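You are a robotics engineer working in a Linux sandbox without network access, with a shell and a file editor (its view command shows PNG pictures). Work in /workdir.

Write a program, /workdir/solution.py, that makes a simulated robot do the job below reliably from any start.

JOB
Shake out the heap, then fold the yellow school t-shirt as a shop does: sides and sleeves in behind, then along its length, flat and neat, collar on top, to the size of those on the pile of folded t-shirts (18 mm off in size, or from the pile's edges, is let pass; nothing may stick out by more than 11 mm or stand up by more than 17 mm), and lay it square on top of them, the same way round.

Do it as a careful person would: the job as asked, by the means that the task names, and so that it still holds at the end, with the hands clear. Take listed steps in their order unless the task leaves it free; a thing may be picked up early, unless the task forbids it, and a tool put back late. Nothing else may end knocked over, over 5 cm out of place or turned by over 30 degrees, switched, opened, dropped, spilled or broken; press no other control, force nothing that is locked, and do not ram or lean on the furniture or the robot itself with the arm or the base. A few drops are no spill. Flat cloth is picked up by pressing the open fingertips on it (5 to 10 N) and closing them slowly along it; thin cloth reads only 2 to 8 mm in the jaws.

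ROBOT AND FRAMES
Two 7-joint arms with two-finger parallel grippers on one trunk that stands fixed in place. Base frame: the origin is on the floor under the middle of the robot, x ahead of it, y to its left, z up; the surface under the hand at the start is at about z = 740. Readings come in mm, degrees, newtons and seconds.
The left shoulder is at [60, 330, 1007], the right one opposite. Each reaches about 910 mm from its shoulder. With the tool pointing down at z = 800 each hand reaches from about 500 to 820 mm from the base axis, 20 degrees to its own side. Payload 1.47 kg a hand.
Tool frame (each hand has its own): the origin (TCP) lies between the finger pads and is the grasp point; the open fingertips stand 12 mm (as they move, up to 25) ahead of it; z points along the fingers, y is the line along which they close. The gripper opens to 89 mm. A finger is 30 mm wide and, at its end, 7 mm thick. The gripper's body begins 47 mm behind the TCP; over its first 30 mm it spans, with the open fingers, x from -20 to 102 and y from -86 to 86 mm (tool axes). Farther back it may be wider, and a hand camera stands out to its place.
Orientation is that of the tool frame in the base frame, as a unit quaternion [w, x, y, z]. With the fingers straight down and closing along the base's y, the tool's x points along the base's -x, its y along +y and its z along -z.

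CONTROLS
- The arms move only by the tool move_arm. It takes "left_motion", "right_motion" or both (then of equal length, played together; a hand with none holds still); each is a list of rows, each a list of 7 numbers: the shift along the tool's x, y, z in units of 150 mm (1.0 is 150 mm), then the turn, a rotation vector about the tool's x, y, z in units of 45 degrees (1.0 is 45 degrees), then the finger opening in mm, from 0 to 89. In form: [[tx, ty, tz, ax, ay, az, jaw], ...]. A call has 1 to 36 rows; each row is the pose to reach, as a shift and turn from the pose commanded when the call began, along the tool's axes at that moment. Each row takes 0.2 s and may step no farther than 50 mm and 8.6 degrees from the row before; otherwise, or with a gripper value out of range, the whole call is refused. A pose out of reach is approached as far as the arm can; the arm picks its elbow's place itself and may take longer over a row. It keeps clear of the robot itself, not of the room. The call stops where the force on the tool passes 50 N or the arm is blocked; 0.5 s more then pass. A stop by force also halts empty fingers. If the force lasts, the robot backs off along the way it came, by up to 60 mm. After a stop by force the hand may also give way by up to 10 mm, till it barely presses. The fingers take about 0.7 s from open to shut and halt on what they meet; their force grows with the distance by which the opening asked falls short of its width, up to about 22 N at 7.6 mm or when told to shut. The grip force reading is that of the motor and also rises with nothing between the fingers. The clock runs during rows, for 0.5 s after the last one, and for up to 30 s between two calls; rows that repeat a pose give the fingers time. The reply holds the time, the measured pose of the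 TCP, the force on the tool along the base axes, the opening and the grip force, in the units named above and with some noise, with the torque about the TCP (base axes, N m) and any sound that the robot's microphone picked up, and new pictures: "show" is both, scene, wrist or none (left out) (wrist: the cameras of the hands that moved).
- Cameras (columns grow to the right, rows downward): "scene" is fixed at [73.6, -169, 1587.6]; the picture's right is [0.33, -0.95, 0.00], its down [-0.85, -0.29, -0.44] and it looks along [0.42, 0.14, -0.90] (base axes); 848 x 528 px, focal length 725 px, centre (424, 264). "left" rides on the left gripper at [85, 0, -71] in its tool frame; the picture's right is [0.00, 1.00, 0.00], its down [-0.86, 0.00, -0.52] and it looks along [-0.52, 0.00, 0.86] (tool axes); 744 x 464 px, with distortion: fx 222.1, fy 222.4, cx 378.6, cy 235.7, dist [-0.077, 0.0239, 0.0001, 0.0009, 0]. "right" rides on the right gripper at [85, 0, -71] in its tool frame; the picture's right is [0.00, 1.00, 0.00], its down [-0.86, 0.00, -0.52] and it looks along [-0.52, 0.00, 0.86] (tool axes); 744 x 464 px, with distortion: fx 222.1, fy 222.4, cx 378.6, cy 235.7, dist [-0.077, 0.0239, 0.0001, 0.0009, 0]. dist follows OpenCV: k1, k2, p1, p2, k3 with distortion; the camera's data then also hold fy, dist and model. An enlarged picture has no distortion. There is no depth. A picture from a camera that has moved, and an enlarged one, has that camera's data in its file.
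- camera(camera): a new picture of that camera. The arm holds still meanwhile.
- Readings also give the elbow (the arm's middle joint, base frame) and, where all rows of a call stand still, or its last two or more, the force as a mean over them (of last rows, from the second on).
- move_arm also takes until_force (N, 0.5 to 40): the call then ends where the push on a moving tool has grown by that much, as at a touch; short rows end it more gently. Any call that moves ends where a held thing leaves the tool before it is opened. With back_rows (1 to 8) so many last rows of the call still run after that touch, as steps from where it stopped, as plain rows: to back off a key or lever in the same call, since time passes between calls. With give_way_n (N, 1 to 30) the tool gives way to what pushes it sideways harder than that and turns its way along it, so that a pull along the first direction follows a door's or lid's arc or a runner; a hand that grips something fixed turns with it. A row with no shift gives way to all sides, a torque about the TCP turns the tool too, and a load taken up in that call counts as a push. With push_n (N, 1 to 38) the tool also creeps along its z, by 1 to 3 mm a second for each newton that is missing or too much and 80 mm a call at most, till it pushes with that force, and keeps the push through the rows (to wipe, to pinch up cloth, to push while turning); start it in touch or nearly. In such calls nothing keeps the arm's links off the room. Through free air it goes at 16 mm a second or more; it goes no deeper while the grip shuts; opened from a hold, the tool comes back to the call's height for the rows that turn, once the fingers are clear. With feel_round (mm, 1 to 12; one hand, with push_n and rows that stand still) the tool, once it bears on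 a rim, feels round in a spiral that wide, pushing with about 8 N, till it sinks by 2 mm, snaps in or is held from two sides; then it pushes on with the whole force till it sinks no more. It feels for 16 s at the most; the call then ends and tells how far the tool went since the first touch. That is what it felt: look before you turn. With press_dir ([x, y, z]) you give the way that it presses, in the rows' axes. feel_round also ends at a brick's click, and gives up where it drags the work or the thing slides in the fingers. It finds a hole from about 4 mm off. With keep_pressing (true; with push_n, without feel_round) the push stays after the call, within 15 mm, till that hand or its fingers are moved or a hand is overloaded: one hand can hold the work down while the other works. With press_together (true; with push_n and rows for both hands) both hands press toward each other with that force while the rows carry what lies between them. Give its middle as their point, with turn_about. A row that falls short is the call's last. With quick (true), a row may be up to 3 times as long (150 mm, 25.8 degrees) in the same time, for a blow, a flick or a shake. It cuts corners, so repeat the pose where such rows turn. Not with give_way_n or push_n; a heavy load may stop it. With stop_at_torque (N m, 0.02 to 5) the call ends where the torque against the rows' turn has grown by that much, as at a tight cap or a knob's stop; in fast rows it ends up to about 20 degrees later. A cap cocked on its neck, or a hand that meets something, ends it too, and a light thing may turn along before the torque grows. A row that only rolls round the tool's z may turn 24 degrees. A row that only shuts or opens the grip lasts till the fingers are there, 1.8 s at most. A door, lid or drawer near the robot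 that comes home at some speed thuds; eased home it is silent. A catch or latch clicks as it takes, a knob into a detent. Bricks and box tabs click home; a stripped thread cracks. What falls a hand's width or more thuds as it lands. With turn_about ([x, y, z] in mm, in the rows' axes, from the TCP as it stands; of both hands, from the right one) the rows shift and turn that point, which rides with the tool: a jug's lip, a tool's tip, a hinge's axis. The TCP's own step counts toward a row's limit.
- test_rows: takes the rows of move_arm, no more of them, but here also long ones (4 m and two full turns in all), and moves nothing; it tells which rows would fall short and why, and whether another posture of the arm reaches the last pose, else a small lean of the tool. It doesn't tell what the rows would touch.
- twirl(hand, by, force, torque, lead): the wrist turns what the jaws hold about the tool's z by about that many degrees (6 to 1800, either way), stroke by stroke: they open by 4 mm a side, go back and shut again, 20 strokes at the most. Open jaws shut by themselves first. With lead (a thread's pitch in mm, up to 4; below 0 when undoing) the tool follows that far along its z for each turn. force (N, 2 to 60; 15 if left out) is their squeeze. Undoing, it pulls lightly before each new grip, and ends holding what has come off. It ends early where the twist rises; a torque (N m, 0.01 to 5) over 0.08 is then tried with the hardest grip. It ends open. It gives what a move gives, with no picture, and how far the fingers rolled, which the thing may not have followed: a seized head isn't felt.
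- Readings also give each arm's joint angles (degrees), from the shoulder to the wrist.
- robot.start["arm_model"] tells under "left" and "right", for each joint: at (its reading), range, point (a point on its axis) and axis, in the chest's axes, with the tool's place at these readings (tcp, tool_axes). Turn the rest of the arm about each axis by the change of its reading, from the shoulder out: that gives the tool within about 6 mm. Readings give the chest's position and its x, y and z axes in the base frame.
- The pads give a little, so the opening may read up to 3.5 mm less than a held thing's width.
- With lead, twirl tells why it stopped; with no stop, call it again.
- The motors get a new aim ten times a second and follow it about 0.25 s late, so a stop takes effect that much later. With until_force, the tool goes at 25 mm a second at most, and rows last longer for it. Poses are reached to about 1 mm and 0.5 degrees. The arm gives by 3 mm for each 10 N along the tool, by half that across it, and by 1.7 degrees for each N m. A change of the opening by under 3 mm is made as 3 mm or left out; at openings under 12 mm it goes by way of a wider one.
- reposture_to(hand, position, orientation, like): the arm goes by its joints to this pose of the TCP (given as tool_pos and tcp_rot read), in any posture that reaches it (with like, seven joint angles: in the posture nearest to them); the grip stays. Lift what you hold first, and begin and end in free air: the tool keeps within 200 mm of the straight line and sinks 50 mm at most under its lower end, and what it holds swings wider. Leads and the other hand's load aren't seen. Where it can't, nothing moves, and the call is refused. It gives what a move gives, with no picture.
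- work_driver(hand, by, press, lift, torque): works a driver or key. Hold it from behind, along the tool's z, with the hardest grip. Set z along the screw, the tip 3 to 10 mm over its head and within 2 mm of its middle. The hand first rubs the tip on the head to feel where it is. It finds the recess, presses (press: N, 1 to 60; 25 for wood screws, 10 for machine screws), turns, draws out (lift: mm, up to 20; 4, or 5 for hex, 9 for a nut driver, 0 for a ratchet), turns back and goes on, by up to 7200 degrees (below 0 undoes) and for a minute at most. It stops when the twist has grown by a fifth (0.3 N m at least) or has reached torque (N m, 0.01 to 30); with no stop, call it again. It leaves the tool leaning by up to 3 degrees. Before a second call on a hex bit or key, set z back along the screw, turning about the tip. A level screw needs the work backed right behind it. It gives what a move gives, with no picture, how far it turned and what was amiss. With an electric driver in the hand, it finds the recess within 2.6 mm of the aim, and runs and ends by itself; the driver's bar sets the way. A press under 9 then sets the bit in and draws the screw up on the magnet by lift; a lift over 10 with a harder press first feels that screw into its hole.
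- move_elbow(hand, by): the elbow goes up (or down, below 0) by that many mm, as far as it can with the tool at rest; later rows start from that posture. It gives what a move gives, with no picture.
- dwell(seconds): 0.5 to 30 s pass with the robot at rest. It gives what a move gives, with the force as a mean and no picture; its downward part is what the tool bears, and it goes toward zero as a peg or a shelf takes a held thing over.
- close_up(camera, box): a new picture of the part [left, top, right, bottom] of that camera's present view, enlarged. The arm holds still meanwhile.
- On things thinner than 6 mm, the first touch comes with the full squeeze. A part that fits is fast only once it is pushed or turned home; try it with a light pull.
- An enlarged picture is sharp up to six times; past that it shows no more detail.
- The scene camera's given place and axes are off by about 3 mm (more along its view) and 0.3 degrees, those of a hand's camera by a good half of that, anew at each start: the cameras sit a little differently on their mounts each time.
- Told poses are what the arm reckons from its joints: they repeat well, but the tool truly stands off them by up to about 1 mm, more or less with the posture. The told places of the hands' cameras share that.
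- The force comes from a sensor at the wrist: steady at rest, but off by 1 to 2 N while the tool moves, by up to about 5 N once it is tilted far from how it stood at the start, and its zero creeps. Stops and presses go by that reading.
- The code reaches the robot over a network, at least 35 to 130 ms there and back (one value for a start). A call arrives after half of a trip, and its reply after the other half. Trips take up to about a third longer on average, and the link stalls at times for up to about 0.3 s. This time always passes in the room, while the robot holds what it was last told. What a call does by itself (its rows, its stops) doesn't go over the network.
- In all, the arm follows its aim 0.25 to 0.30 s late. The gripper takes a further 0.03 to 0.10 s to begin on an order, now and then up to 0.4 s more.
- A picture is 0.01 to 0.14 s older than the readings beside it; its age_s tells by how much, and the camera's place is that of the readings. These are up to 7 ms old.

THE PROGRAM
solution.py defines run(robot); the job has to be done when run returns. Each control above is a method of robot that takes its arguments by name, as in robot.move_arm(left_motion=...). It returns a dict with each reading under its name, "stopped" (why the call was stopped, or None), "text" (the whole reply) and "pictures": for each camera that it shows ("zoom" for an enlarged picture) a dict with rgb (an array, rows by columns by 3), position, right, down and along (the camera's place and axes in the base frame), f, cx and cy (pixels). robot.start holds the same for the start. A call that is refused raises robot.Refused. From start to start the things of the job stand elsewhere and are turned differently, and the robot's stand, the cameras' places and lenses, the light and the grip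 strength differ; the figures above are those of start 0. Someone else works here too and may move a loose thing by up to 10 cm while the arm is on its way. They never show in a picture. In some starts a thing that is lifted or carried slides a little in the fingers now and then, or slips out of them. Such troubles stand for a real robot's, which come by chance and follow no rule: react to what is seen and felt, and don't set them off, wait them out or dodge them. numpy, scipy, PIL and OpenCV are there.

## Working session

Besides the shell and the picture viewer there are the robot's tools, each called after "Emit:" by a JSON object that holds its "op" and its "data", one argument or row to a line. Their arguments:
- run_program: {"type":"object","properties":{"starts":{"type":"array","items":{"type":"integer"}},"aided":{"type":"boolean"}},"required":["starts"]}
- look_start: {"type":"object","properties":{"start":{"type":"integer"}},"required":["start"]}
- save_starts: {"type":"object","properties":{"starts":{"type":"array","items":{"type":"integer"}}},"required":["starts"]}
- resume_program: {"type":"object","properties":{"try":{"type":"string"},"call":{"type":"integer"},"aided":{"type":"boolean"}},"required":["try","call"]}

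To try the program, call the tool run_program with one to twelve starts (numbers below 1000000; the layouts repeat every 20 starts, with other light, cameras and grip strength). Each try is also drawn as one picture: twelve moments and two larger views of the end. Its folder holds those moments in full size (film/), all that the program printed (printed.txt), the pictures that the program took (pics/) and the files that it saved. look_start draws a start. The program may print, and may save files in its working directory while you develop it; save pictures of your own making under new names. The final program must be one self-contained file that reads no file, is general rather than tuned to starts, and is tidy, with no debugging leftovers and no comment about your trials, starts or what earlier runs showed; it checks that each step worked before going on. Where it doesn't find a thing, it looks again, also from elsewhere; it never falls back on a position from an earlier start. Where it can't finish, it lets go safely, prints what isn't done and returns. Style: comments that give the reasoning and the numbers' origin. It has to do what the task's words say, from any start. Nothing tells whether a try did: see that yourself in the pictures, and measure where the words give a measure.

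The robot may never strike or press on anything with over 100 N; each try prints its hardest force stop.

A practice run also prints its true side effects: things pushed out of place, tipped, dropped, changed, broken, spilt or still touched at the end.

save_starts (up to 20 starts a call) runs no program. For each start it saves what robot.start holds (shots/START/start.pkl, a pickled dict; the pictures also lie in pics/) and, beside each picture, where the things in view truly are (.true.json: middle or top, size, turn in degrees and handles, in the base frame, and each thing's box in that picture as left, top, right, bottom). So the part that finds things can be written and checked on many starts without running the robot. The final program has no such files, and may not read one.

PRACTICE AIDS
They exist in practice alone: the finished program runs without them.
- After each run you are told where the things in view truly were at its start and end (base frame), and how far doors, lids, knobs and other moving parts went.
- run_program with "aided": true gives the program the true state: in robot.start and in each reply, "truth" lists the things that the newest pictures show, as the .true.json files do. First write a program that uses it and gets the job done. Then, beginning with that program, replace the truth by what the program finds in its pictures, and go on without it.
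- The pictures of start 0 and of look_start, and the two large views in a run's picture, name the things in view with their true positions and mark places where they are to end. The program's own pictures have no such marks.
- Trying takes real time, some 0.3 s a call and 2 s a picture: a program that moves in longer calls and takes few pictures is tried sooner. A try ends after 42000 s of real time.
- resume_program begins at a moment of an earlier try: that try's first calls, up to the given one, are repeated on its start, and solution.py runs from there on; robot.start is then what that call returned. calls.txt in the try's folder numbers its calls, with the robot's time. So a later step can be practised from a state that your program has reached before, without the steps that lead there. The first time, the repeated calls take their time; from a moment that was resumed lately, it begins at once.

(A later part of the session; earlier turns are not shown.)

```bash
cd /workdir; ls; ls dev runs | head -150; wc -l dev/*.py
```

```text
dev
pics
runs
shots
solution.py
start0
view
dev:
base.py
core.py
e1.py
e2.py
e3.py
e4.py
e5.py
e6.py
looks.py
mock.py
mock2.py
moves.py
shape.py
sheet.py
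t_cls.py
t_fit.py
t_geo.py
vis.py

runs:
002_start0
003_start0
003_start1
003_start2
003_start3
003_start4
003_start5
003_start6
003_start7
004_start0
004_start1
004_start2
004_start3
004_start4
004_start5
004_start6
004_start7
005_start0
005_start1
005_start13
005_start17
005_start2
005_start22
005_start3
005_start4
005_start5
005_start6
005_start7
005_start8
006_start3
007_start4
008_start0
008_start1
008_start10
008_start11
008_start2
008_start3
008_start4
008_start5
008_start6
008_start7
008_start8
008_start9
   51 dev/base.py
  139 dev/core.py
   15 dev/e1.py
   17 dev/e2.py
   84 dev/e3.py
   84 dev/e4.py
  252 dev/e5.py
  143 dev/e6.py
   19 dev/looks.py
   27 dev/mock.py
   45 dev/mock2.py
  135 dev/moves.py
   65 dev/shape.py
   31 dev/sheet.py
   16 dev/t_cls.py
   14 dev/t_fit.py
   23 dev/t_geo.py
   28 dev/vis.py
 1188 total
```

```bash
cd /workdir; cat dev/core.py dev/shape.py
```

```text
import time, os, json
import numpy as np, cv2
from scipy.spatial.transform import Rotation as Rot

HANDS=("left","right")
SIDE={"left":1.,"right":-1.}
OTHER={"left":"right","right":"left"}
SHOULDER={h:np.array([60.,330.*SIDE[h],1007.]) for h in HANDS}
TABLE=740.
DOWN=np.diag([-1.,1.,-1.])
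_log=open('log.txt','a') if os.path.exists('printed.txt') else None
def log(*a):
    s=' '.join(str(np.round(x,1).tolist()) if isinstance(x,(np.ndarray,float,np.floating)) else str(x) for x in a)
    if _log: _log.write(s+'\n'); _log.flush()
    else: print(s)
def unit(v):
    v=np.asarray(v,float); return v/max(np.linalg.norm(v),1e-9)
def heading(v): return float(np.degrees(np.arctan2(v[1],v[0])))
def way(a): return np.array([np.cos(np.radians(a)),np.sin(np.radians(a))])
def perp(v): return np.array([-v[1],v[0]])
def tip(jaw): return np.sqrt(55.**2-(jaw/2-8.9)**2)-29.7
def orient(yaw,lean):
    return Rot.from_rotvec([lean[1],-lean[0],0],degrees=True).as_matrix()@Rot.from_euler('z',yaw,degrees=True).as_matrix()@DOWN
def wrist_reach(hand,p,lean):
    z=orient(0,lean)[:,2]; v=np.asarray(p)-247*z-SHOULDER[hand]
    along=v@z; return np.hypot(along,np.linalg.norm(v-along*z)-76)
def reach_lean(hand,p,lean=(0,0),limit=628):
    out=unit((np.asarray(p)-SHOULDER[hand])[:2])
    for a in range(0,91,2):
        l=np.asarray(lean,float)+a*out
        if wrist_reach(hand,p,l)<=limit: break
    return l
def legal_yaw(hand,p,yaw):
    az=heading(np.asarray(p)[:2]-SHOULDER[hand][:2])
    return az+SIDE[hand]*((SIDE[hand]*(yaw-az))%360)
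def pose(hand,xy,z,yaw,jaw,lean=(0,0)):
    p=np.array([xy[0],xy[1],z],float)
    return np.array([*p,yaw,*reach_lean(hand,p,lean),jaw],float)

def balls(hand,q):
    R=orient(q[3],q[4:6]); j=q[6]/2
    own=np.array([[0,j,-3,22],[0,-j,-3,22],[0,j+18,-60,30],[0,-j-18,-60,30],[0,0,-100,55],[0,0,-160,48],[0,0,-230,55],[88,0,-75,30],[55,0,-115,24]],float)
    P=q[:3]+own[:,:3]@R.T; S=SHOULDER[hand]; z=R[:,2]
    v=q[:3]-247*z-S; W=S+v-76*unit(v-(v@z)*z)
    d=np.clip(np.linalg.norm(W-S),100,648); e=unit(W-S); a=(298**2-351**2+d*d)/(2*d)
    E=S+a*e+np.sqrt(max(298**2-a*a,0))*unit(np.array([0,0,1.])-e[2]*e)
    arm=[W+(E-W)*t for t in np.linspace(0,1,6)]+[E+(S-E)*t for t in np.linspace(.25,1,4)]+[S-[0,0,k] for k in (90,180)]
    return np.vstack([P,arm]),np.r_[own[:,3],np.full(len(arm),66.)]
def clearance(ql,qr):
    (a,ra),(b,rb)=balls('left',ql),balls('right',qr)
    return float((np.linalg.norm(a[:,None]-b,axis=2)-ra[:,None]-rb).min())
class Unsafe(Exception): pass

class Arms:
    def __init__(s,robot):
        s.robot=robot; s.last=robot.start; s.cmd={}; s.n=0
        for h in HANDS:
            s.cmd[h]=np.array([0,0,0,0,0,0,89. if s.opening(h)>80 else (0. if s.opening(h)<20 else s.opening(h))]); s.sync(h,True)
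    def opening(s,h): return s.last[h+'_opening']
    def force(s,h): return np.array(s.last[h+'_contact_force'],float)
    def pos(s,h): return np.array(s.last[h+'_tool_pos'],float)
    def rot(s,h):
        w,x,y,z=s.last[h+'_tcp_rot']; return Rot.from_quat([x,y,z,w]).as_matrix()
    def sync(s,h,first=False):
        R=s.rot(h); z=R[:,2]; lean=unit(z[:2])*np.degrees(np.arccos(np.clip(-z[2],-1,1)))
        M=orient(0,lean)@DOWN; yaw=heading((M.T@R@DOWN)[:,0])
        near=SIDE[h]*(180+s.last[h+'_joint angles'][6])+heading(s.pos(h)-SHOULDER[h]) if first else s.cmd[h][3]
        s.cmd[h]=np.array([*s.pos(h),near+(yaw-near+180)%360-180,*lean,s.cmd[h][6]])
    def play(s,rows,**kw):
        n=len(next(iter(rows.values())))
        gap=s.gap(rows)
        if gap<min(5,clearance(s.cmd['left'],s.cmd['right'])-1): raise Unsafe(f'gap {gap:.0f}')
        for i in range(0,n,36):
            args={}; quick=False
            for h,L in rows.items():
                p0,R0=s.cmd[h][:3],orient(s.cmd[h][3],s.cmd[h][4:6]); out=[]; pp,Rp=p0,R0
                for q in L[i:i+36]:
                    R=orient(q[3],q[4:6])
                    quick|=np.linalg.norm(q[:3]-pp)>49.5 or np.degrees(Rot.from_matrix(Rp.T@R).magnitude())>8.5
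                    out.append([float(v) for v in (*(R0.T@(q[:3]-p0)/150),*(Rot.from_matrix(R0.T@R).as_rotvec(degrees=True)/45),np.clip(q[6],0,89))])
                    pp,Rp=q[:3],R
                args[h+'_motion']=out
            if quick: args['quick']=True
            t=time.time(); c0=s.last['clock']
            r=s.last=s.robot.move_arm(**args,**kw); s.n+=1
            odd=[l for l in r['text'].split('\n') if 'reach' in l or 'sound' in l or 'slip' in l or 'short' in l]
            log(f"  #{s.n} rows {len(out)}{'q' if quick else ''} t {r['clock']} dt {r['clock']-c0:.1f} real {time.time()-t:.0f} gap {gap:.0f}",r['stopped'] or '',*odd)
            for h,L in rows.items():
                s.cmd[h]=L[i:i+36][-1].copy()
                off=np.linalg.norm(s.pos(h)-s.cmd[h][:3]); offr=np.degrees(Rot.from_matrix(s.rot(h).T@orient(s.cmd[h][3],s.cmd[h][4:6])).magnitude())
                log('     ',h,s.cmd[h],'off',s.pos(h)-s.cmd[h][:3],'%.1f'%offr,'open',s.opening(h),'F',s.force(h))
                if r['stopped'] or off>8 or offr>3: s.sync(h)
            if r['stopped']: break
        return r
    def gap(s,rows):
        n=len(next(iter(rows.values())))
        return min(clearance(*(rows[h][k] if h in rows else s.cmd[h] for h in HANDS)) for k in range(n))
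    def go(s,*legs,**kw): return s.play(s.rows(legs),**kw)
    def rows(s,legs):
        """legs: dict(left=pose,right=pose,step=mm per row,rows=min rows)"""
        hands=[h for h in HANDS if any(h in g for g in legs)]
        cur={h:s.cmd[h].copy() for h in hands}; rows={h:[] for h in hands}
        for g in legs:
            nxt={h:np.asarray(g.get(h,cur[h]),float) for h in hands}; step=g.get('step',48.); n=g.get('rows',1)
            for h in hands:
                d=nxt[h]-cur[h]
                n=max(n,np.linalg.norm(d[:3])/step,np.linalg.norm(d[3:6])/g.get('turn',8. if step<50 else 22.))
            n=int(np.ceil(n-1e-6))
            for h in hands: rows[h]+=[cur[h]+(nxt[h]-cur[h])*k/n for k in range(1,n+1)]
            cur=nxt
        return rows
    def at(s,h,xy=None,z=None,yaw=None,jaw=None,lean=(0,0)):
        c=s.cmd[h]
        return pose(h,c[:2] if xy is None else xy,c[2] if z is None else z,c[3] if yaw is None else yaw,c[6] if jaw is None else jaw,lean)
    def look(s,cam):
        r=s.robot.camera(camera=cam); s.truth=r.get('truth'); s.n+=1
        return r['pictures'][cam]

def project(pic,P):
    d=np.asarray(P,float)-np.asarray(pic['position'])
    z=d@np.asarray(pic['along']); ok=z>1; zz=np.where(ok,z,1)
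    x=d@np.asarray(pic['right'])/zz; y=d@np.asarray(pic['down'])/zz
    if pic.get('dist') is not None:
        k1,k2,p1,p2,k3=pic['dist']; r2=x*x+y*y; ok&=r2<6
        g=1+k1*r2+k2*r2**2+k3*r2**3
        x,y=x*g+2*p1*x*y+p2*(r2+2*x*x), y*g+p1*(r2+2*y*y)+2*p2*x*y
    return np.where(ok,pic['cx']+pic['f']*x,-1e4),np.where(ok,pic['cy']+pic.get('fy',pic['f'])*y,-1e4)
CELL=2.; X1,Y1=960.,520.
GRID=np.stack(np.meshgrid(X1-CELL*np.arange(430),Y1-CELL*np.arange(660),indexing='ij'),-1)
def rectify(pic,img,z):
    u,v=project(pic,np.dstack([GRID,np.full(GRID.shape[:2],z)]))
    return cv2.remap(img,u.astype('f4'),v.astype('f4'),cv2.INTER_LINEAR)
def yellowness(rgb):
    r,g,b=np.moveaxis(rgb.astype('f4'),-1,0)
    return (np.minimum(r,g)-b)/(np.maximum(r,g)+12)
def yellow_map(pic,z=TABLE+3): return rectify(pic,yellowness(pic['rgb']),z)>.3
def biggest(mask):
    n,lab,st,_=cv2.connectedComponentsWithStats(mask.astype('u1'))
    return lab==1+np.argmax(st[1:,4]) if n>1 else mask

# Outline of the flat shirt, one half, as (down from the collar's tips, out from the middle line).
HALF=np.array([(12,0),(9,35),(0,59),(11,70),(47,150),(122,269),(218,211),(208,179),(466,176),(468,0)],float)
OUTLINE=np.vstack([HALF,HALF[-2:0:-1]*[1,-1]])
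def resample(poly,step):
    P=np.vstack([poly,poly[:1]]); s=np.r_[0,np.cumsum(np.linalg.norm(np.diff(P,axis=0),axis=1))]
    t=np.arange(0,s[-1],step); return np.stack([np.interp(t,s,P[:,k]) for k in (0,1)],1)
def normals(P,k=2):
    d=np.roll(P,-k,0)-np.roll(P,k,0); n=np.stack([d[:,1],-d[:,0]],1); n/=np.linalg.norm(n,axis=1)[:,None]+1e-9
    return n*np.sign(np.sum(P[:,0]*np.roll(P[:,1],-1)-P[:,1]*np.roll(P[:,0],-1)))
def cells(P): return (np.array([X1,Y1])-P)/CELL
def outline_of(mask):
    cs,_=cv2.findContours(mask.astype('u1'),cv2.RETR_EXTERNAL,cv2.CHAIN_APPROX_NONE)
    c=max(cs,key=cv2.contourArea)[:,0,::-1]
    P=resample(np.array([X1,Y1])-c*CELL,3.); return P+normals(P,3)*CELL/2
def fill(poly):
    m=np.zeros(GRID.shape[:2],'u1'); cv2.fillPoly(m,[np.round(cells(poly)[:,::-1]*16).astype('i4')],1,shift=4); return m>0
def turn2(a): c,s=np.cos(a),np.sin(a); return np.array([[c,-s],[s,c]])
EDGE=resample(OUTLINE,6.); EDGE_N=normals(EDGE,1)
DN,V=EDGE[:,0],abs(EDGE[:,1])
PART=dict(all=DN>-1,top=(DN<85),collar=(DN<36),hem=DN>340,sides=(DN>240)&(DN<450))
PART['body']=PART['collar']|PART['sides']
from scipy.spatial import cKDTree
class View:
    def __init__(s,pics,z=TABLE+3):
        seen=[rectify(p,np.ones(p['rgb'].shape[:2],'f4'),z)>.99 for p in pics]
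        yel=[yellow_map(p,z) for p in pics]
        s.yellow=np.any(yel,0)&np.all([y|~v for y,v in zip(yel,seen)],0)
        s.mask=fill(outline_of(biggest(s.yellow))); s.P=GRID[s.mask]
        P=outline_of(s.mask); N=normals(P,3); s.rim=P,N; s.tree=cKDTree(np.hstack([P,25*N]))
    def badge(s,f):
        disc=np.linalg.norm(f.local(GRID)-[165,0],axis=-1)<55
        return float((disc&s.mask&~s.yellow).sum()*CELL**2)
    def nearest(s,p,n):
        i=s.tree.query(np.r_[p,25*n])[1]; return s.rim[0][i]
class Fit:
    def __init__(s,view,a,t,part='all'):
        P,N=view.rim; M,MN=EDGE[PART[part]],EDGE_N[PART[part]]
        for reach in (30,25,18,12,9,7,7):
            E=M@turn2(a).T+t; EN=MN@turn2(a).T
            d,i=view.tree.query(np.hstack([E,25*EN])); ok=d<reach+6
            if ok.sum()<10: break
            c=E[ok].mean(0); n=N[i[ok]]; e=E[ok]-c
            J=np.c_[n,(e[:,0]*n[:,1]-e[:,1]*n[:,0])/150]; r=np.sum((P[i[ok]]-E[ok])*n,1)
            x=np.linalg.solve(J.T@J+.5*np.eye(3),J.T@r); da=x[2]/150
            t=turn2(da)@(t-c)+c+x[:2]; a+=da
        s.a,s.t=a,t; s.axis=way(np.degrees(a))
        s.d=view.tree.query(np.hstack([s.place(EDGE),25*EDGE_N@turn2(a).T]))[0]
        s.match=np.exp(-(s.d/9)**2); s.score=6*s.match.sum()
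        m=fill(s.place(OUTLINE)); s.outside=(view.mask&~m).sum()*CELL**2/100; s.cover=(view.mask&m).sum()/m.sum()
    def place(s,p): return np.asarray(p,float)@turn2(s.a).T+s.t
    def local(s,p): return (np.asarray(p,float)-s.t)@turn2(s.a)
    def shown(s,part,tol=14):
        return min(float(np.mean(s.d[PART[part]&(k*EDGE[:,1]>=0)]<tol)) for k in (1,-1))
def guesses(view,part='all',keep=12):
    P,N=view.rim; Ps,Ns=P[::3],N[::3]; cand=[]; M,MN=EDGE[PART[part]][::2],EDGE_N[PART[part]][::2]
    for a in np.radians(np.arange(0,360,5)):
        E=M@turn2(a).T; i,j=np.nonzero(MN@turn2(a).T@Ns.T>.97)
        T=Ps[j]-E[i]; k=((T+600)//8).astype(int)
        H=np.zeros((300,300),'f4'); np.add.at(H,tuple(np.clip(k,0,299).T),1); H=cv2.GaussianBlur(H,(5,5),.9)
        b=np.unravel_index(np.argmax(H),H.shape); cand.append((H[b],a,np.array(b)*8.-596))
    cand.sort(key=lambda c:-c[0]); return [(a,t) for _,a,t in cand[:keep]]
def best_fit(view,part):
    F=[Fit(view,a,t,part) for a,t in guesses(view)+guesses(view,part,8)]
    return max(F,key=lambda f:f.match[PART[part]].mean()*1000+.3*f.score-2*f.outside)
```

```bash
cd /workdir; cat dev/moves.py
```

```text
import itertools, traceback
START=int(os.getcwd().split('start')[-1].split('_')[0]) if 'start' in os.getcwd() else int(os.environ.get('ST',0))
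K=START%12
def truth(A,name):
    for src in (getattr(A,'truth',None),A.last.get('truth'),A.robot.start.get('truth')):
        for t in src or []:
            if name in t['name']: return t
def note(A,tag):
    t=truth(A,'yellow')
    if t: log('SNAP',tag,'n',A.n,'own',t['own_corners'],'neck',t['neck'],'open',t['lies_open'],'top',t['top_z'],'mid',t['centre'])
    else: log('SNAP',tag,'n',A.n)
OUT={h:SIDE[h]*270 for h in HANDS}
YC=35.
def view_pose(h,y=None,x=480,z=1120): return pose(h,(x,YC+SIDE[h]*270 if y is None else y),z,OUT[h],89,(0,-12*SIDE[h]))
def zoom(A,h,box,tag=None):
    r=A.robot.close_up(camera=h,box=[int(b) for b in box]); A.n+=1; A.truth=r.get('truth'); p=r['pictures']['zoom']
    if tag and _log:
        cv2.imwrite(f'z_{tag}_{h}.png',p['rgb'][...,::-1]); json.dump({k:np.asarray(x).tolist() for k,x in p.items() if k!='rgb'},open(f'z_{tag}_{h}.json','w'))
    return p
def zoom_at(A,h,xy,z,radius,tag=None):
    R=A.rot(h); cam=dict(position=A.pos(h)+R@[85,0,-71],right=R[:,1],down=R@[-.856,0,-.517],along=R@[-.517,0,.856],f=222.,cx=378.,cy=236.,dist=[-.077,.024,0,0,0])
    u,v=project(cam,[[*(xy+radius*way(a)),z] for a in range(0,360,30)])
    return zoom(A,h,[np.clip(u.min(),0,680),np.clip(v.min(),0,400),np.clip(u.max(),60,744),np.clip(v.max(),60,464)],tag)
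def survey(A,tag,*legs):
    A.go(*legs,{h:view_pose(h) for h in HANDS}|{'step':140})
    v=View([zoom(A,h,[170,0,590,265],tag) for h in HANDS]); note(A,tag); return v
def overhead(A,h,xy,tag,*legs,z=TABLE+10):
    A.go(*legs,{h:pose(h,np.array(xy)+[0,-25*SIDE[h]],1080,OUT[h],89),OTHER[h]:view_pose(OTHER[h],SIDE[OTHER[h]]*400),'step':140})
    v=View([zoom(A,h,[220,0,540,235],tag)],z); note(A,tag); return v
def tail(mask,score):
    P=GRID[mask]; T=P[np.argmax(score(P))]
    return T,unit(P[np.linalg.norm(P-T,axis=1)<45].mean(0)-T)
def shake(poses,n=2,dz=130):
    lo={h:q-[0,0,dz,0,0,0,0] for h,q in poses.items()}
    return [lo|{'step':140},poses|{'step':140},{'rows':1}]*n
def stretch(A,more,f=3.):
    l,r=A.cmd['left'],A.cmd['right']; d=unit((l-r)[:2])*more/2
    A.go(dict(left=A.at('left',l[:2]+d),right=A.at('right',r[:2]-d),step=6),until_force=f)
    w=np.linalg.norm((A.cmd['left']-A.cmd['right'])[:2]); log('stretched to',w); return w/2
def tips_at(h,xy,height,yaw,jaw,lean=(0,0)):
    """pose with the middle of the fingertips at xy, height above the table"""
    P=np.array([xy[0],xy[1],TABLE+height]); l=np.asarray(lean,float)
    for _ in range(3):
        p=P-orient(yaw,l)[:,2]*tip(jaw); l=reach_lean(h,p,lean,638)
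    extra=abs((l-lean)@way(yaw))
    return np.array([*(p+[0,0,15*np.sin(np.radians(extra))]),yaw,*l,jaw])
class Grip:
    """spot: where the inner pad stands; inward: from the outer to the inner finger"""
    def __init__(s,hand,spot,inward,jaw,height=-2.,still=True):
        s.hand,s.spot,s.inward,s.jaw,s.height,s.still=hand,np.asarray(spot,float),unit(inward),jaw,height,still; s.yaw=None
    def yaws(s):
        az=heading(s.spot-SHOULDER[s.hand][:2]); ys=[legal_yaw(s.hand,s.spot,heading(s.inward)+k) for k in (90,-90)]
        return [y for y in ys if abs(SIDE[s.hand]*(y-az)-180)<165]
    def at(s,jaw,up=0.):
        j=jaw if s.still else s.jaw
        return tips_at(s.hand,s.spot-s.inward*j/2,s.height+up+min(1.2,24.6-tip(jaw))*(jaw>40),s.yaw,jaw)
def down_legs(G,park={}):
    return [{g.hand:g.at(g.jaw,75) for g in G}|park|{'step':140},{g.hand:g.at(g.jaw,10) for g in G},{g.hand:g.at(g.jaw) for g in G}|{'rows':2},{'rows':1}]
def close_legs(G):
    return [{g.hand:g.at(g.jaw*k) for g in G} for k in (2/3,1/3,0)]+[{'rows':1},{g.hand:g.at(0,2) for g in G},{g.hand:g.at(0,14) for g in G}]
def choose_yaws(A,G,then=lambda:[],prefer=None,park={}):
    best=None
    for ys in itertools.product(*[g.yaws() for g in G]):
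        for g,y in zip(G,ys): g.yaw=y
        cost=sum(abs(g.yaw-(prefer or OUT)[g.hand]) for g in G)-10*min(A.gap(A.rows(down_legs(G,park)+close_legs(G)+then())),40)
        if best is None or cost<best[0]: best=cost,ys
    for g,y in zip(G,best[1]): g.yaw=y
def held(A,h): return A.opening(h)>1.2
def pinch(A,G,peek=None,before=(),park={}):
    todo=list(G)
    for k in range(3):
        A.go(*before,*down_legs(todo,park),*close_legs(todo)); before=()
        if peek:
            for g in todo: zoom(A,g.hand,[290,180,470,330],f'{peek}_pinch{k}')
        todo=[g for g in todo if not held(A,g.hand)]
        if not todo: return True
        log('EMPTY',[g.hand for g in todo])
        for g in todo: g.spot=g.spot+g.inward*12; g.jaw=min(g.jaw+6,60); g.height-=1
    return False
def release_legs(A,onward,height,sweep=30.,jaw=34.):
    """open with the trailing finger in place, then let it stroke the standing edge down"""
    def at(h,d,up,j):
        c=A.cmd[h]; t=c[:3]+orient(c[3],c[4:6])[:,2]*tip(c[6])
        return tips_at(h,t[:2]+onward[h]*d,height+up,c[3],j)
    return [{h:at(h,jaw/2,0,jaw) for h in onward}|{'rows':2},{h:at(h,jaw/2+sweep,1,jaw) for h in onward}|{'rows':2},{h:at(h,jaw/2+sweep+5,70,jaw) for h in onward}|{'step':140}]
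def two(A,x,z,w,y=None):
    y=YC if y is None else y
    return {h:A.at(h,(x,y+SIDE[h]*w),z,OUT[h]) for h in HANDS}
def lay(A,w,length,x0,x1,y=None,z1=7):
    z1=TABLE+tip(0)+z1; z0=z1+length+10
    legs=[two(A,x0,z0,w,y)|{'step':90},{'rows':1}]
    for u in (.93,.85,.75,.63,.5,.37,.24,.12,.04,0):
        f=.85*(1-u**2.2)+.15*(1-u); legs.append(two(A,x0+(x1-x0)*f,z1+(z0-z1)*u,w,y)|{'step':140})
    return legs
def box(view,a):
    """rectangle of the outline: centre, axis heading, length, width"""
    P=view.P; best=None
    for d in np.arange(-24,24.1,1):
        L=P@turn2(np.radians(a+d)); lo,hi=np.percentile(L,[1.5,98.5],axis=0)
        if best is None or np.prod(hi-lo)<best[0]: best=np.prod(hi-lo),a+d
    a=best[1]
    for it in range(4):
        R=turn2(np.radians(a)); L=view.rim[0]@R; N=view.rim[1]@R; lo,hi=np.zeros(2),np.zeros(2); num=den=0
        for k in (0,1):
            lo[k]=np.median(L[N[:,k]<-.8,k]); hi[k]=np.median(L[N[:,k]>.8,k])
        for s,e in ((-1,lo[1]),(1,hi[1])):
            Q=L[(s*N[:,1]>.8)&(abs(L[:,1]-e)<14)]
            if len(Q)>5: Q=Q-Q.mean(0); num+=Q[:,0]@Q[:,1]; den+=Q[:,0]@Q[:,0]
        if it<3: a+=np.degrees(num/max(den,1))
    log('BOX',R@((lo+hi)/2),a,'size',hi-lo,'out lo',lo-L.min(0),'out hi',L.max(0)-hi)
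    return R@((lo+hi)/2),a,*(hi-lo)
LEAD=195.
def tow_path(p0,h0,p1,h1,pc,pa,inset=40.):
    """pinch positions and headings that bring a towed square from (p0,h0) to (p1,h1)"""
    t=np.linspace(0,1,50)[:,None]; best=None; R=turn2(np.radians(pa))
    q0=p0-LEAD*way(h0); q1=p1-LEAD*way(h1)
    for run,m0,m1 in itertools.product((10,60,120,180,240),(100,200,320,460,620,800),(100,200,320,460,620,800)):
        qe=q1-run*way(h1); a,b=m0*way(h0),m1*way(h1)
        Q=(2*t**3-3*t**2+1)*q0+(t**3-2*t**2+t)*a+(3*t**2-2*t**3)*qe+(t**3-t**2)*b
        T=(6*t**2-6*t)*(q0-qe)+(3*t**2-4*t+1)*a+(3*t**2-2*t)*b
        Q=np.vstack([Q,qe+t[5::5]*run*way(h1),q1]); H=np.unwrap(np.r_[np.arctan2(T[:,1],T[:,0]),np.full(10,np.radians(h1))])
        U=np.c_[np.cos(H),np.sin(H)]; P=Q+LEAD*U; step=np.linalg.norm(np.diff(P,axis=0),axis=1); S=np.r_[0,np.cumsum(step)]
        steer=np.degrees(np.arctan2(LEAD*abs(np.diff(H)),np.linalg.norm(np.diff(Q,axis=0),axis=1)+1e-6)).max()
        reach=np.linalg.norm(P-SHOULDER['right'][:2],axis=1).max(); bump=0; over=0
        for k in (1,-1):
            E=np.c_[np.cos(H+np.radians(180+45*k)),np.sin(H+np.radians(180+45*k))]; last=None
            for d in (45,90,140,200):
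                X=P+inset*U+d*E; on=np.all(abs((X-pc)@R)<[126,111],1); s=S[np.argmax(on)] if on.any() else S[-1]+d
                if last is not None and d<200: bump+=max(0,last+15-s)
                last=s; over=max(over,215-X[:,0].min(),X[:,0].max()-890)
        cost=S[-1]/10+max(0,steer-35)**2/6+max(0,reach-705)/2+bump+over
        if best is None or cost<best[0]: best=cost,P,np.degrees(H),S,(run,m0,m1,round(steer),round(reach),round(bump),round(over),round(S[-1]))
    _,P,H,S,info=best; log('TOW',info)
    s=np.linspace(0,S[-1],int(S[-1]/26)+2)[1:]
    return np.c_[np.interp(s,S,P[:,0]),np.interp(s,S,P[:,1])],np.interp(s,S,H)-H[0]
```

```bash
cd /workdir; cat dev/e6.py
```

```text
VAR=dict(length=('flip','tri','high')[K%3], corner=(30,42)[K%2], press=(3,7)[K//2%2])
def hold_and_lay(A,v,f,kind,tag):
    if kind=='hem':
        jaw,bite,inward=34,38,-f.axis; ends=[v.nearest(f.place((467,k*150)),f.axis)+k*7*perp(f.axis) for k in (1,-1)]; length=450
    else:
        jaw,bite,inward=50,31,f.axis; ends=[v.nearest(f.place((72,k*190)),turn2(f.a)@[-.85,.53*k]) for k in (1,-1)]; length=385
    pts=sorted((e+inward*bite for e in ends),key=lambda p:-p[1]); w=np.linalg.norm(pts[0]-pts[1])/2+3
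    G=[Grip(h,p,inward,jaw) for h,p in zip(HANDS,pts)]; top=TABLE+length+50
    choose_yaws(A,G); log('HOLD',kind,pts[0],pts[1],[round(g.yaw) for g in G])
    if not pinch(A,G,tag): return [{h:A.at(h,z=850,jaw=60) for h in HANDS}]
    x=470; mid=np.mean(pts,0); up={g.hand:A.at(g.hand,g.spot+(np.array([x,YC])-mid)*.3,930) for g in G}
    legs=[up|{'step':80},two(A,x,top,w)|{'step':100},*shake(two(A,x,top,w),2,110)]; toward=True
    if kind=='hem':
        A.go(*legs); legs=[]; A.look('scene'); note(A,tag+' hang'); own=truth(A,'yellow')['own_corners']; toward=own[0][1]<own[1][1]
    x0,x1=(770,295) if toward else (225,690); L=lay(A,w,length,x0,x1+30*(kind=='top'))
    if kind=='hem':
        A.go(*L[:8]); L=L[8:]
        for h in HANDS: zoom(A,h,[0,0,744,464],tag+'_mid')
    A.go(*legs,*L)
    d=np.array([-1. if toward else 1.,0])
    return release_legs(A,{h:d for h in HANDS},7,bite-5)
def corner_pinch(A,h,T,inw,depth=18,park={}):
    g=Grip(h,T+inw*depth+perp(inw)*28,perp(inw),56,-1.5,still=False); choose_yaws(A,[g],prefer={h:SIDE[h]*240},park=park)
    A.go(*down_legs([g],park),*close_legs([g])); return T+inw*depth
def corners(A,T,inw):
    corner_pinch(A,'left',T,inw,park={'right':view_pose('right',-480,480,1100)})
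    hi=A.at('left',(440,-80),1380,250)
    A.go({'left':A.at('left',z=1000),'step':100},{'left':hi,'step':120},*shake({'left':hi},2),{'rows':1},
         {'left':A.at('left',(440,-170),1250,250),'step':90},{'left':A.at('left',(420,490),830,270),'right':view_pose('right',-150,430,1080),'step':80})
    e=A.cmd['left'][:2]; m=biggest(yellow_map(A.look('right'))); note(A,'laid1')
    T,inw=tail(m,lambda P:np.linalg.norm(P-e,axis=1)*(P[:,1]<320)); log('tail',T,inw)
    g=corner_pinch(A,'right',T,inw); w=np.linalg.norm(g-e)/2
    A.go(two(A,480,1150,w,55)|{'step':100})
    w=stretch(A,260)
    A.go(*shake(two(A,480,1150,w-12,55),1),two(A,740,1100,w-5,55)|{'step':90},two(A,330,785,w-5,55)|{'step':70},
         {h:two(A,330,785,w-5,55)[h]+[0,0,0,0,0,0,60] for h in HANDS})
    return [{h:A.at(h,z=880,jaw=70) for h in HANDS}|{'step':140}]
def arc(g,to,end,n,shape):
    out=[]; D=np.linalg.norm(to-g.spot)
    for k in range(1,n+1):
        a=np.pi*k/n; u=(1-np.cos(a))/2; up=D*np.sin(a)*(.42 if shape=='high' else .33)
        if shape=='tri': u=k/n; up=D*min(u*1.15,.44,(1-u)*1.1)
        out.append(tips_at(g.hand,g.spot+(to-g.spot)*u,12+(end-12)*u+up,g.yaw,0))
    return out
def fold_over(A,moves,end,sweep,n,tag,before=(),shape='low'):
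    """moves: (grip, target)"""
    G=[m[0] for m in moves]; park={h:view_pose(h,SIDE[h]*400) for h in HANDS if h not in [g.hand for g in G]}
    def carry():
        arcs={g.hand:arc(g,to,end,n,shape) for g,to in moves}
        return [{h:a[k] for h,a in arcs.items()}|{'step':140} for k in range(n)]
    choose_yaws(A,G,carry,park=park); log('FOLD',tag,[(g.hand,g.spot.round().tolist(),to.round().tolist(),round(g.yaw)) for g,to in moves])
    spots=[g.spot.copy() for g in G]
    pinch(A,G,tag,before,park)
    moves=[(g,to-(g.spot-s)) for (g,to),s in zip(moves,spots)]
    A.go(*carry())
    for g in G: zoom(A,g.hand,[250,130,510,330],tag+'_over')
    return release_legs(A,{g.hand:unit(to-g.spot) for g,to in moves},end,sweep)
CREASE=110.
def side_move(view,f,part,k,hand):
    L=f.local(view.P)*[1,k]; inward=-k*perp(f.axis)
    if part=='hem':
        bite,jaw=28,45; hem=np.percentile(L[(L[:,1]>100),0],99.5); near=L[abs(L[:,0]-hem+35)<10]
        edge=near[:,1].max(); spot=(hem-22,edge-bite); to=(hem-22,2*CREASE-(edge-bite))
    else:
        bite,jaw=38,52; near=L[(L[:,0]<330)]
        T=near[np.argmax(near[:,1]+.1*near[:,0])]; spot=(T[0]+10,T[1]-bite); to=(135,2*CREASE-(267-bite))
    return [(Grip(hand,f.place((spot[0],k*spot[1])),inward,jaw),f.place((to[0],k*to[1])))]
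def run(robot):
    log('VAR',VAR)
    try: job(robot)
    except Exception as e: print('failed',repr(e)[:200]); log(traceback.format_exc())
def job(robot):
    A=Arms(robot); pile=truth(A,'blue')
    c=GRID[biggest(yellow_map(robot.start['pictures']['right'],790)&yellow_map(robot.start['pictures']['left'],790))].mean(0)
    A.go(dict(right=A.at('right',c,930,-180,89),left=view_pose('left',520,430),step=140),dict(right=A.at('right',c,800,-180,89)),dict(right=A.at('right',jaw=0,xy=c,z=800,yaw=-180)))
    hi=A.at('right',(440,200),1220,-230)
    A.go({'right':A.at('right',z=950),'step':90},{'right':hi,'step':120},*shake({'right':hi}),{'right':A.at('right',(440,240),1050,-230),'step':90},
         {'right':A.at('right',(440,-220),810,-230),'step':80},{'right':A.at('right',(440,-220),810,-230,70)},
         {'right':A.at('right',(440,-230),920,-230,89),'step':140},dict(right=view_pose('right',-330,430),left=view_pose('left',230,430),step=140))
    m=biggest(yellow_map(A.look('left'))); note(A,'laid0')
    legs=corners(A,*tail(m,lambda P:P[:,1])); did=None
    for k in range(7):
        v=survey(A,f'look{k}',*legs); F={p:best_fit(v,p) for p in ('top','hem','body')}; S={p:F[p].shown(p) for p in F}; f=F['body']
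        L=f.local(v.P); span=(-L[:,1].min(),L[:,1].max()); badge=v.badge(f); length=np.percentile(L[abs(L[:,1])<120,0],99.8)
        log('FIT',{p:round(x,2) for p,x in S.items()},'cover',round(f.cover,2),'outside',f.outside,'badge',badge,'span',*span,'length',length,'a',np.degrees(f.a),'t',f.t)
        if S['body']>.7 and f.cover>.88 and badge<1500 and min(span)>215 and abs(f.axis[0])>.9: break
        if k==6 or A.last['clock']>125: print('not opened'); return
        if S['hem']>.72 and not (did=='hem' and S['top']>.72): did='hem'
        elif S['top']>.72: did='top'
        else: did='corners'
        if did=='corners':
            c=v.P.mean(0); legs=corners(A,*tail(v.mask,lambda P:np.linalg.norm(P-c,axis=1)-.4*P[:,1]))
        else: legs=hold_and_lay(A,v,F[did],did,f'lay{k}')
    left=1 if perp(f.axis)[1]>0 else -1; legs=[]
    for h in HANDS: legs=fold_over(A,side_move(v,f,'hem',left*SIDE[h],h),11,26,5,'hem'+h,legs)
    v=survey(A,'hems',*legs); f=Fit(v,f.a,f.t,'collar') if 0 else f; legs=[]
    for h,end in zip(HANDS,(11,14)): legs=fold_over(A,side_move(v,f,'sleeve',left*SIDE[h],h),end,36,8,'sleeve'+h,legs)
    v=survey(A,'strip',*legs)
    c,a,length,width=box(v,np.degrees(f.a)); d=way(a); hem=c+d*length/2
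    L=(v.P-c)@turn2(np.radians(a)); collar=c+d*np.percentile(L[abs(L[:,1])<75,0],.15); log('strip length',np.linalg.norm(hem-collar))
    sides=sorted((k*perp(d)*(width/2-21) for k in (1,-1)),key=lambda p:-p[1]); mid=(hem+collar)/2
    if VAR['length']=='flip':
        legs=fold_over(A,[(Grip(h,hem-d*36+s,-d,40,-1),collar+d*(3+36)+s) for h,s in zip(HANDS,sides)],20,32,12,'length')
        v=overhead(A,'right',(collar+mid)/2,'folded0',*legs)
        c,a,length,width=box(v,a); d=way(a); nose=c+d*length/2; w=width/2-23
        sides=sorted((k*perp(d)*w for k in (1,-1)),key=lambda p:-p[1])
        G=[Grip(h,nose-d*30+s,-d,40,0) for h,s in zip(HANDS,sides)]; choose_yaws(A,G); pinch(A,G,'flip')
        toward=d[0]>0; x0,x1=(770,505) if toward else (230,490)
        A.go({g.hand:A.at(g.hand,g.spot-d*50,900) for g in G},two(A,c[0]-d[0]*40,1035,w+2),*lay(A,w+2,240,x0,x1,z1=12))
        legs=release_legs(A,{h:np.array([-1. if toward else 1.,0]) for h in HANDS},16,28); a=0. if toward else 180.
        v=overhead(A,'right',(x1+(90 if toward else -90),YC),'folded',*legs)
    else:
        n=14 if VAR['length']=='tri' else 8
        legs=fold_over(A,[(Grip(h,collar+d*60+s,d,50,-1),hem-d*57+s) for h,s in zip(HANDS,sides)],20,38,n,'length',shape=VAR['length'])
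        v=overhead(A,'right',(hem+mid)/2,'folded',*legs)
    c,a,length,width=box(v,a); R=turn2(np.radians(a)); bite=VAR['corner']
    pc=np.array(pile['centre'][:2]); pa=pile['yaw']+90; Rp=turn2(np.radians(pa))
    own=np.array([-length/2,-width/2])+bite*way(45); h0=heading(own)
    g=Grip('right',c+R@own,R@way(45),bite+10,0.)
    P,H=tow_path(g.spot,a+h0,pc+Rp@own,pa+h0,pc,pa,bite)
    room=lambda y:min(175-abs(-(y+t-heading(p-SHOULDER['right'][:2]))-180) for p,t in zip([g.spot,*P],[0,*H]))
    g.yaw=max(g.yaws(),key=room); log('tow yaw',g.yaw,H[-1],'room',room(g.yaw))
    pinch(A,[g],'tow',park={'left':view_pose('left',430)})
    out=np.linalg.norm(np.maximum(abs((P-pc)@Rp)-[122,107],0),axis=1); on=int(np.argmax(out==0)); left_=np.arange(len(P))[::-1]*26.
    up=np.where(np.arange(len(P))<on,np.interp(out,[50,130],[80,16]),np.interp(left_,[0,60,230],[53,62,80]))
    path=[{'right':tips_at('right',p,z,g.yaw+t,0),'step':140} for p,z,t in zip(P,up,H)]
    cuts=[0,max(on-3,1),(on+len(P))//2,len(P)]
    for i in range(3):
        j=cuts[i+1]-1; mid=P[j]-122*way(a+h0+H[j]); eye={'left':view_pose('left',max(mid[1]+330,0),min(mid[0],560),1130),'step':140}
        if A.gap(A.rows([*path[cuts[i]:cuts[i+1]],eye]))<40: eye={'left':view_pose('left',330),'step':140}
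        A.go(*path[cuts[i]:cuts[i+1]],eye); zoom_at(A,'left',mid,780,220,f'tow{i}'); note(A,f'tow{i}'); log('planned',P[j],'turn',a+H[j])
    legs=release_legs(A,{'right':-Rp@way(45)},41+14,bite-4,40)
    for k in range(2):
        v=overhead(A,'right',pc,f'placed{k}',*legs,z=TABLE+53)
        c,a,length,width=box(v,pa); off=(c-pc)@Rp; log('RESULT off',off,'turn',a-pa,'size',length,width)
        print('off',np.round(off),'turn',round(a-pa),'size',round(length),round(width),'top',truth(A,'yellow')['top_z'])
        if k: break
        yaw=legal_yaw('right',c,a+90)
        A.go({'right':tips_at('right',c,41+34,yaw,80),'step':140})
        A.go({'right':tips_at('right',c,41+1,yaw,80),'step':5},until_force=VAR['press'])
        z=A.cmd['right'][2]; log('pressed at',z-tip(80)-781); A.go({'rows':1,'right':A.cmd['right']})
        A.go({'right':pose('right',pc,z,yaw+pa-a,80),'step':8,'turn':2.5,'rows':3})
        legs=[{'right':A.at('right',z=z+60)}]
```

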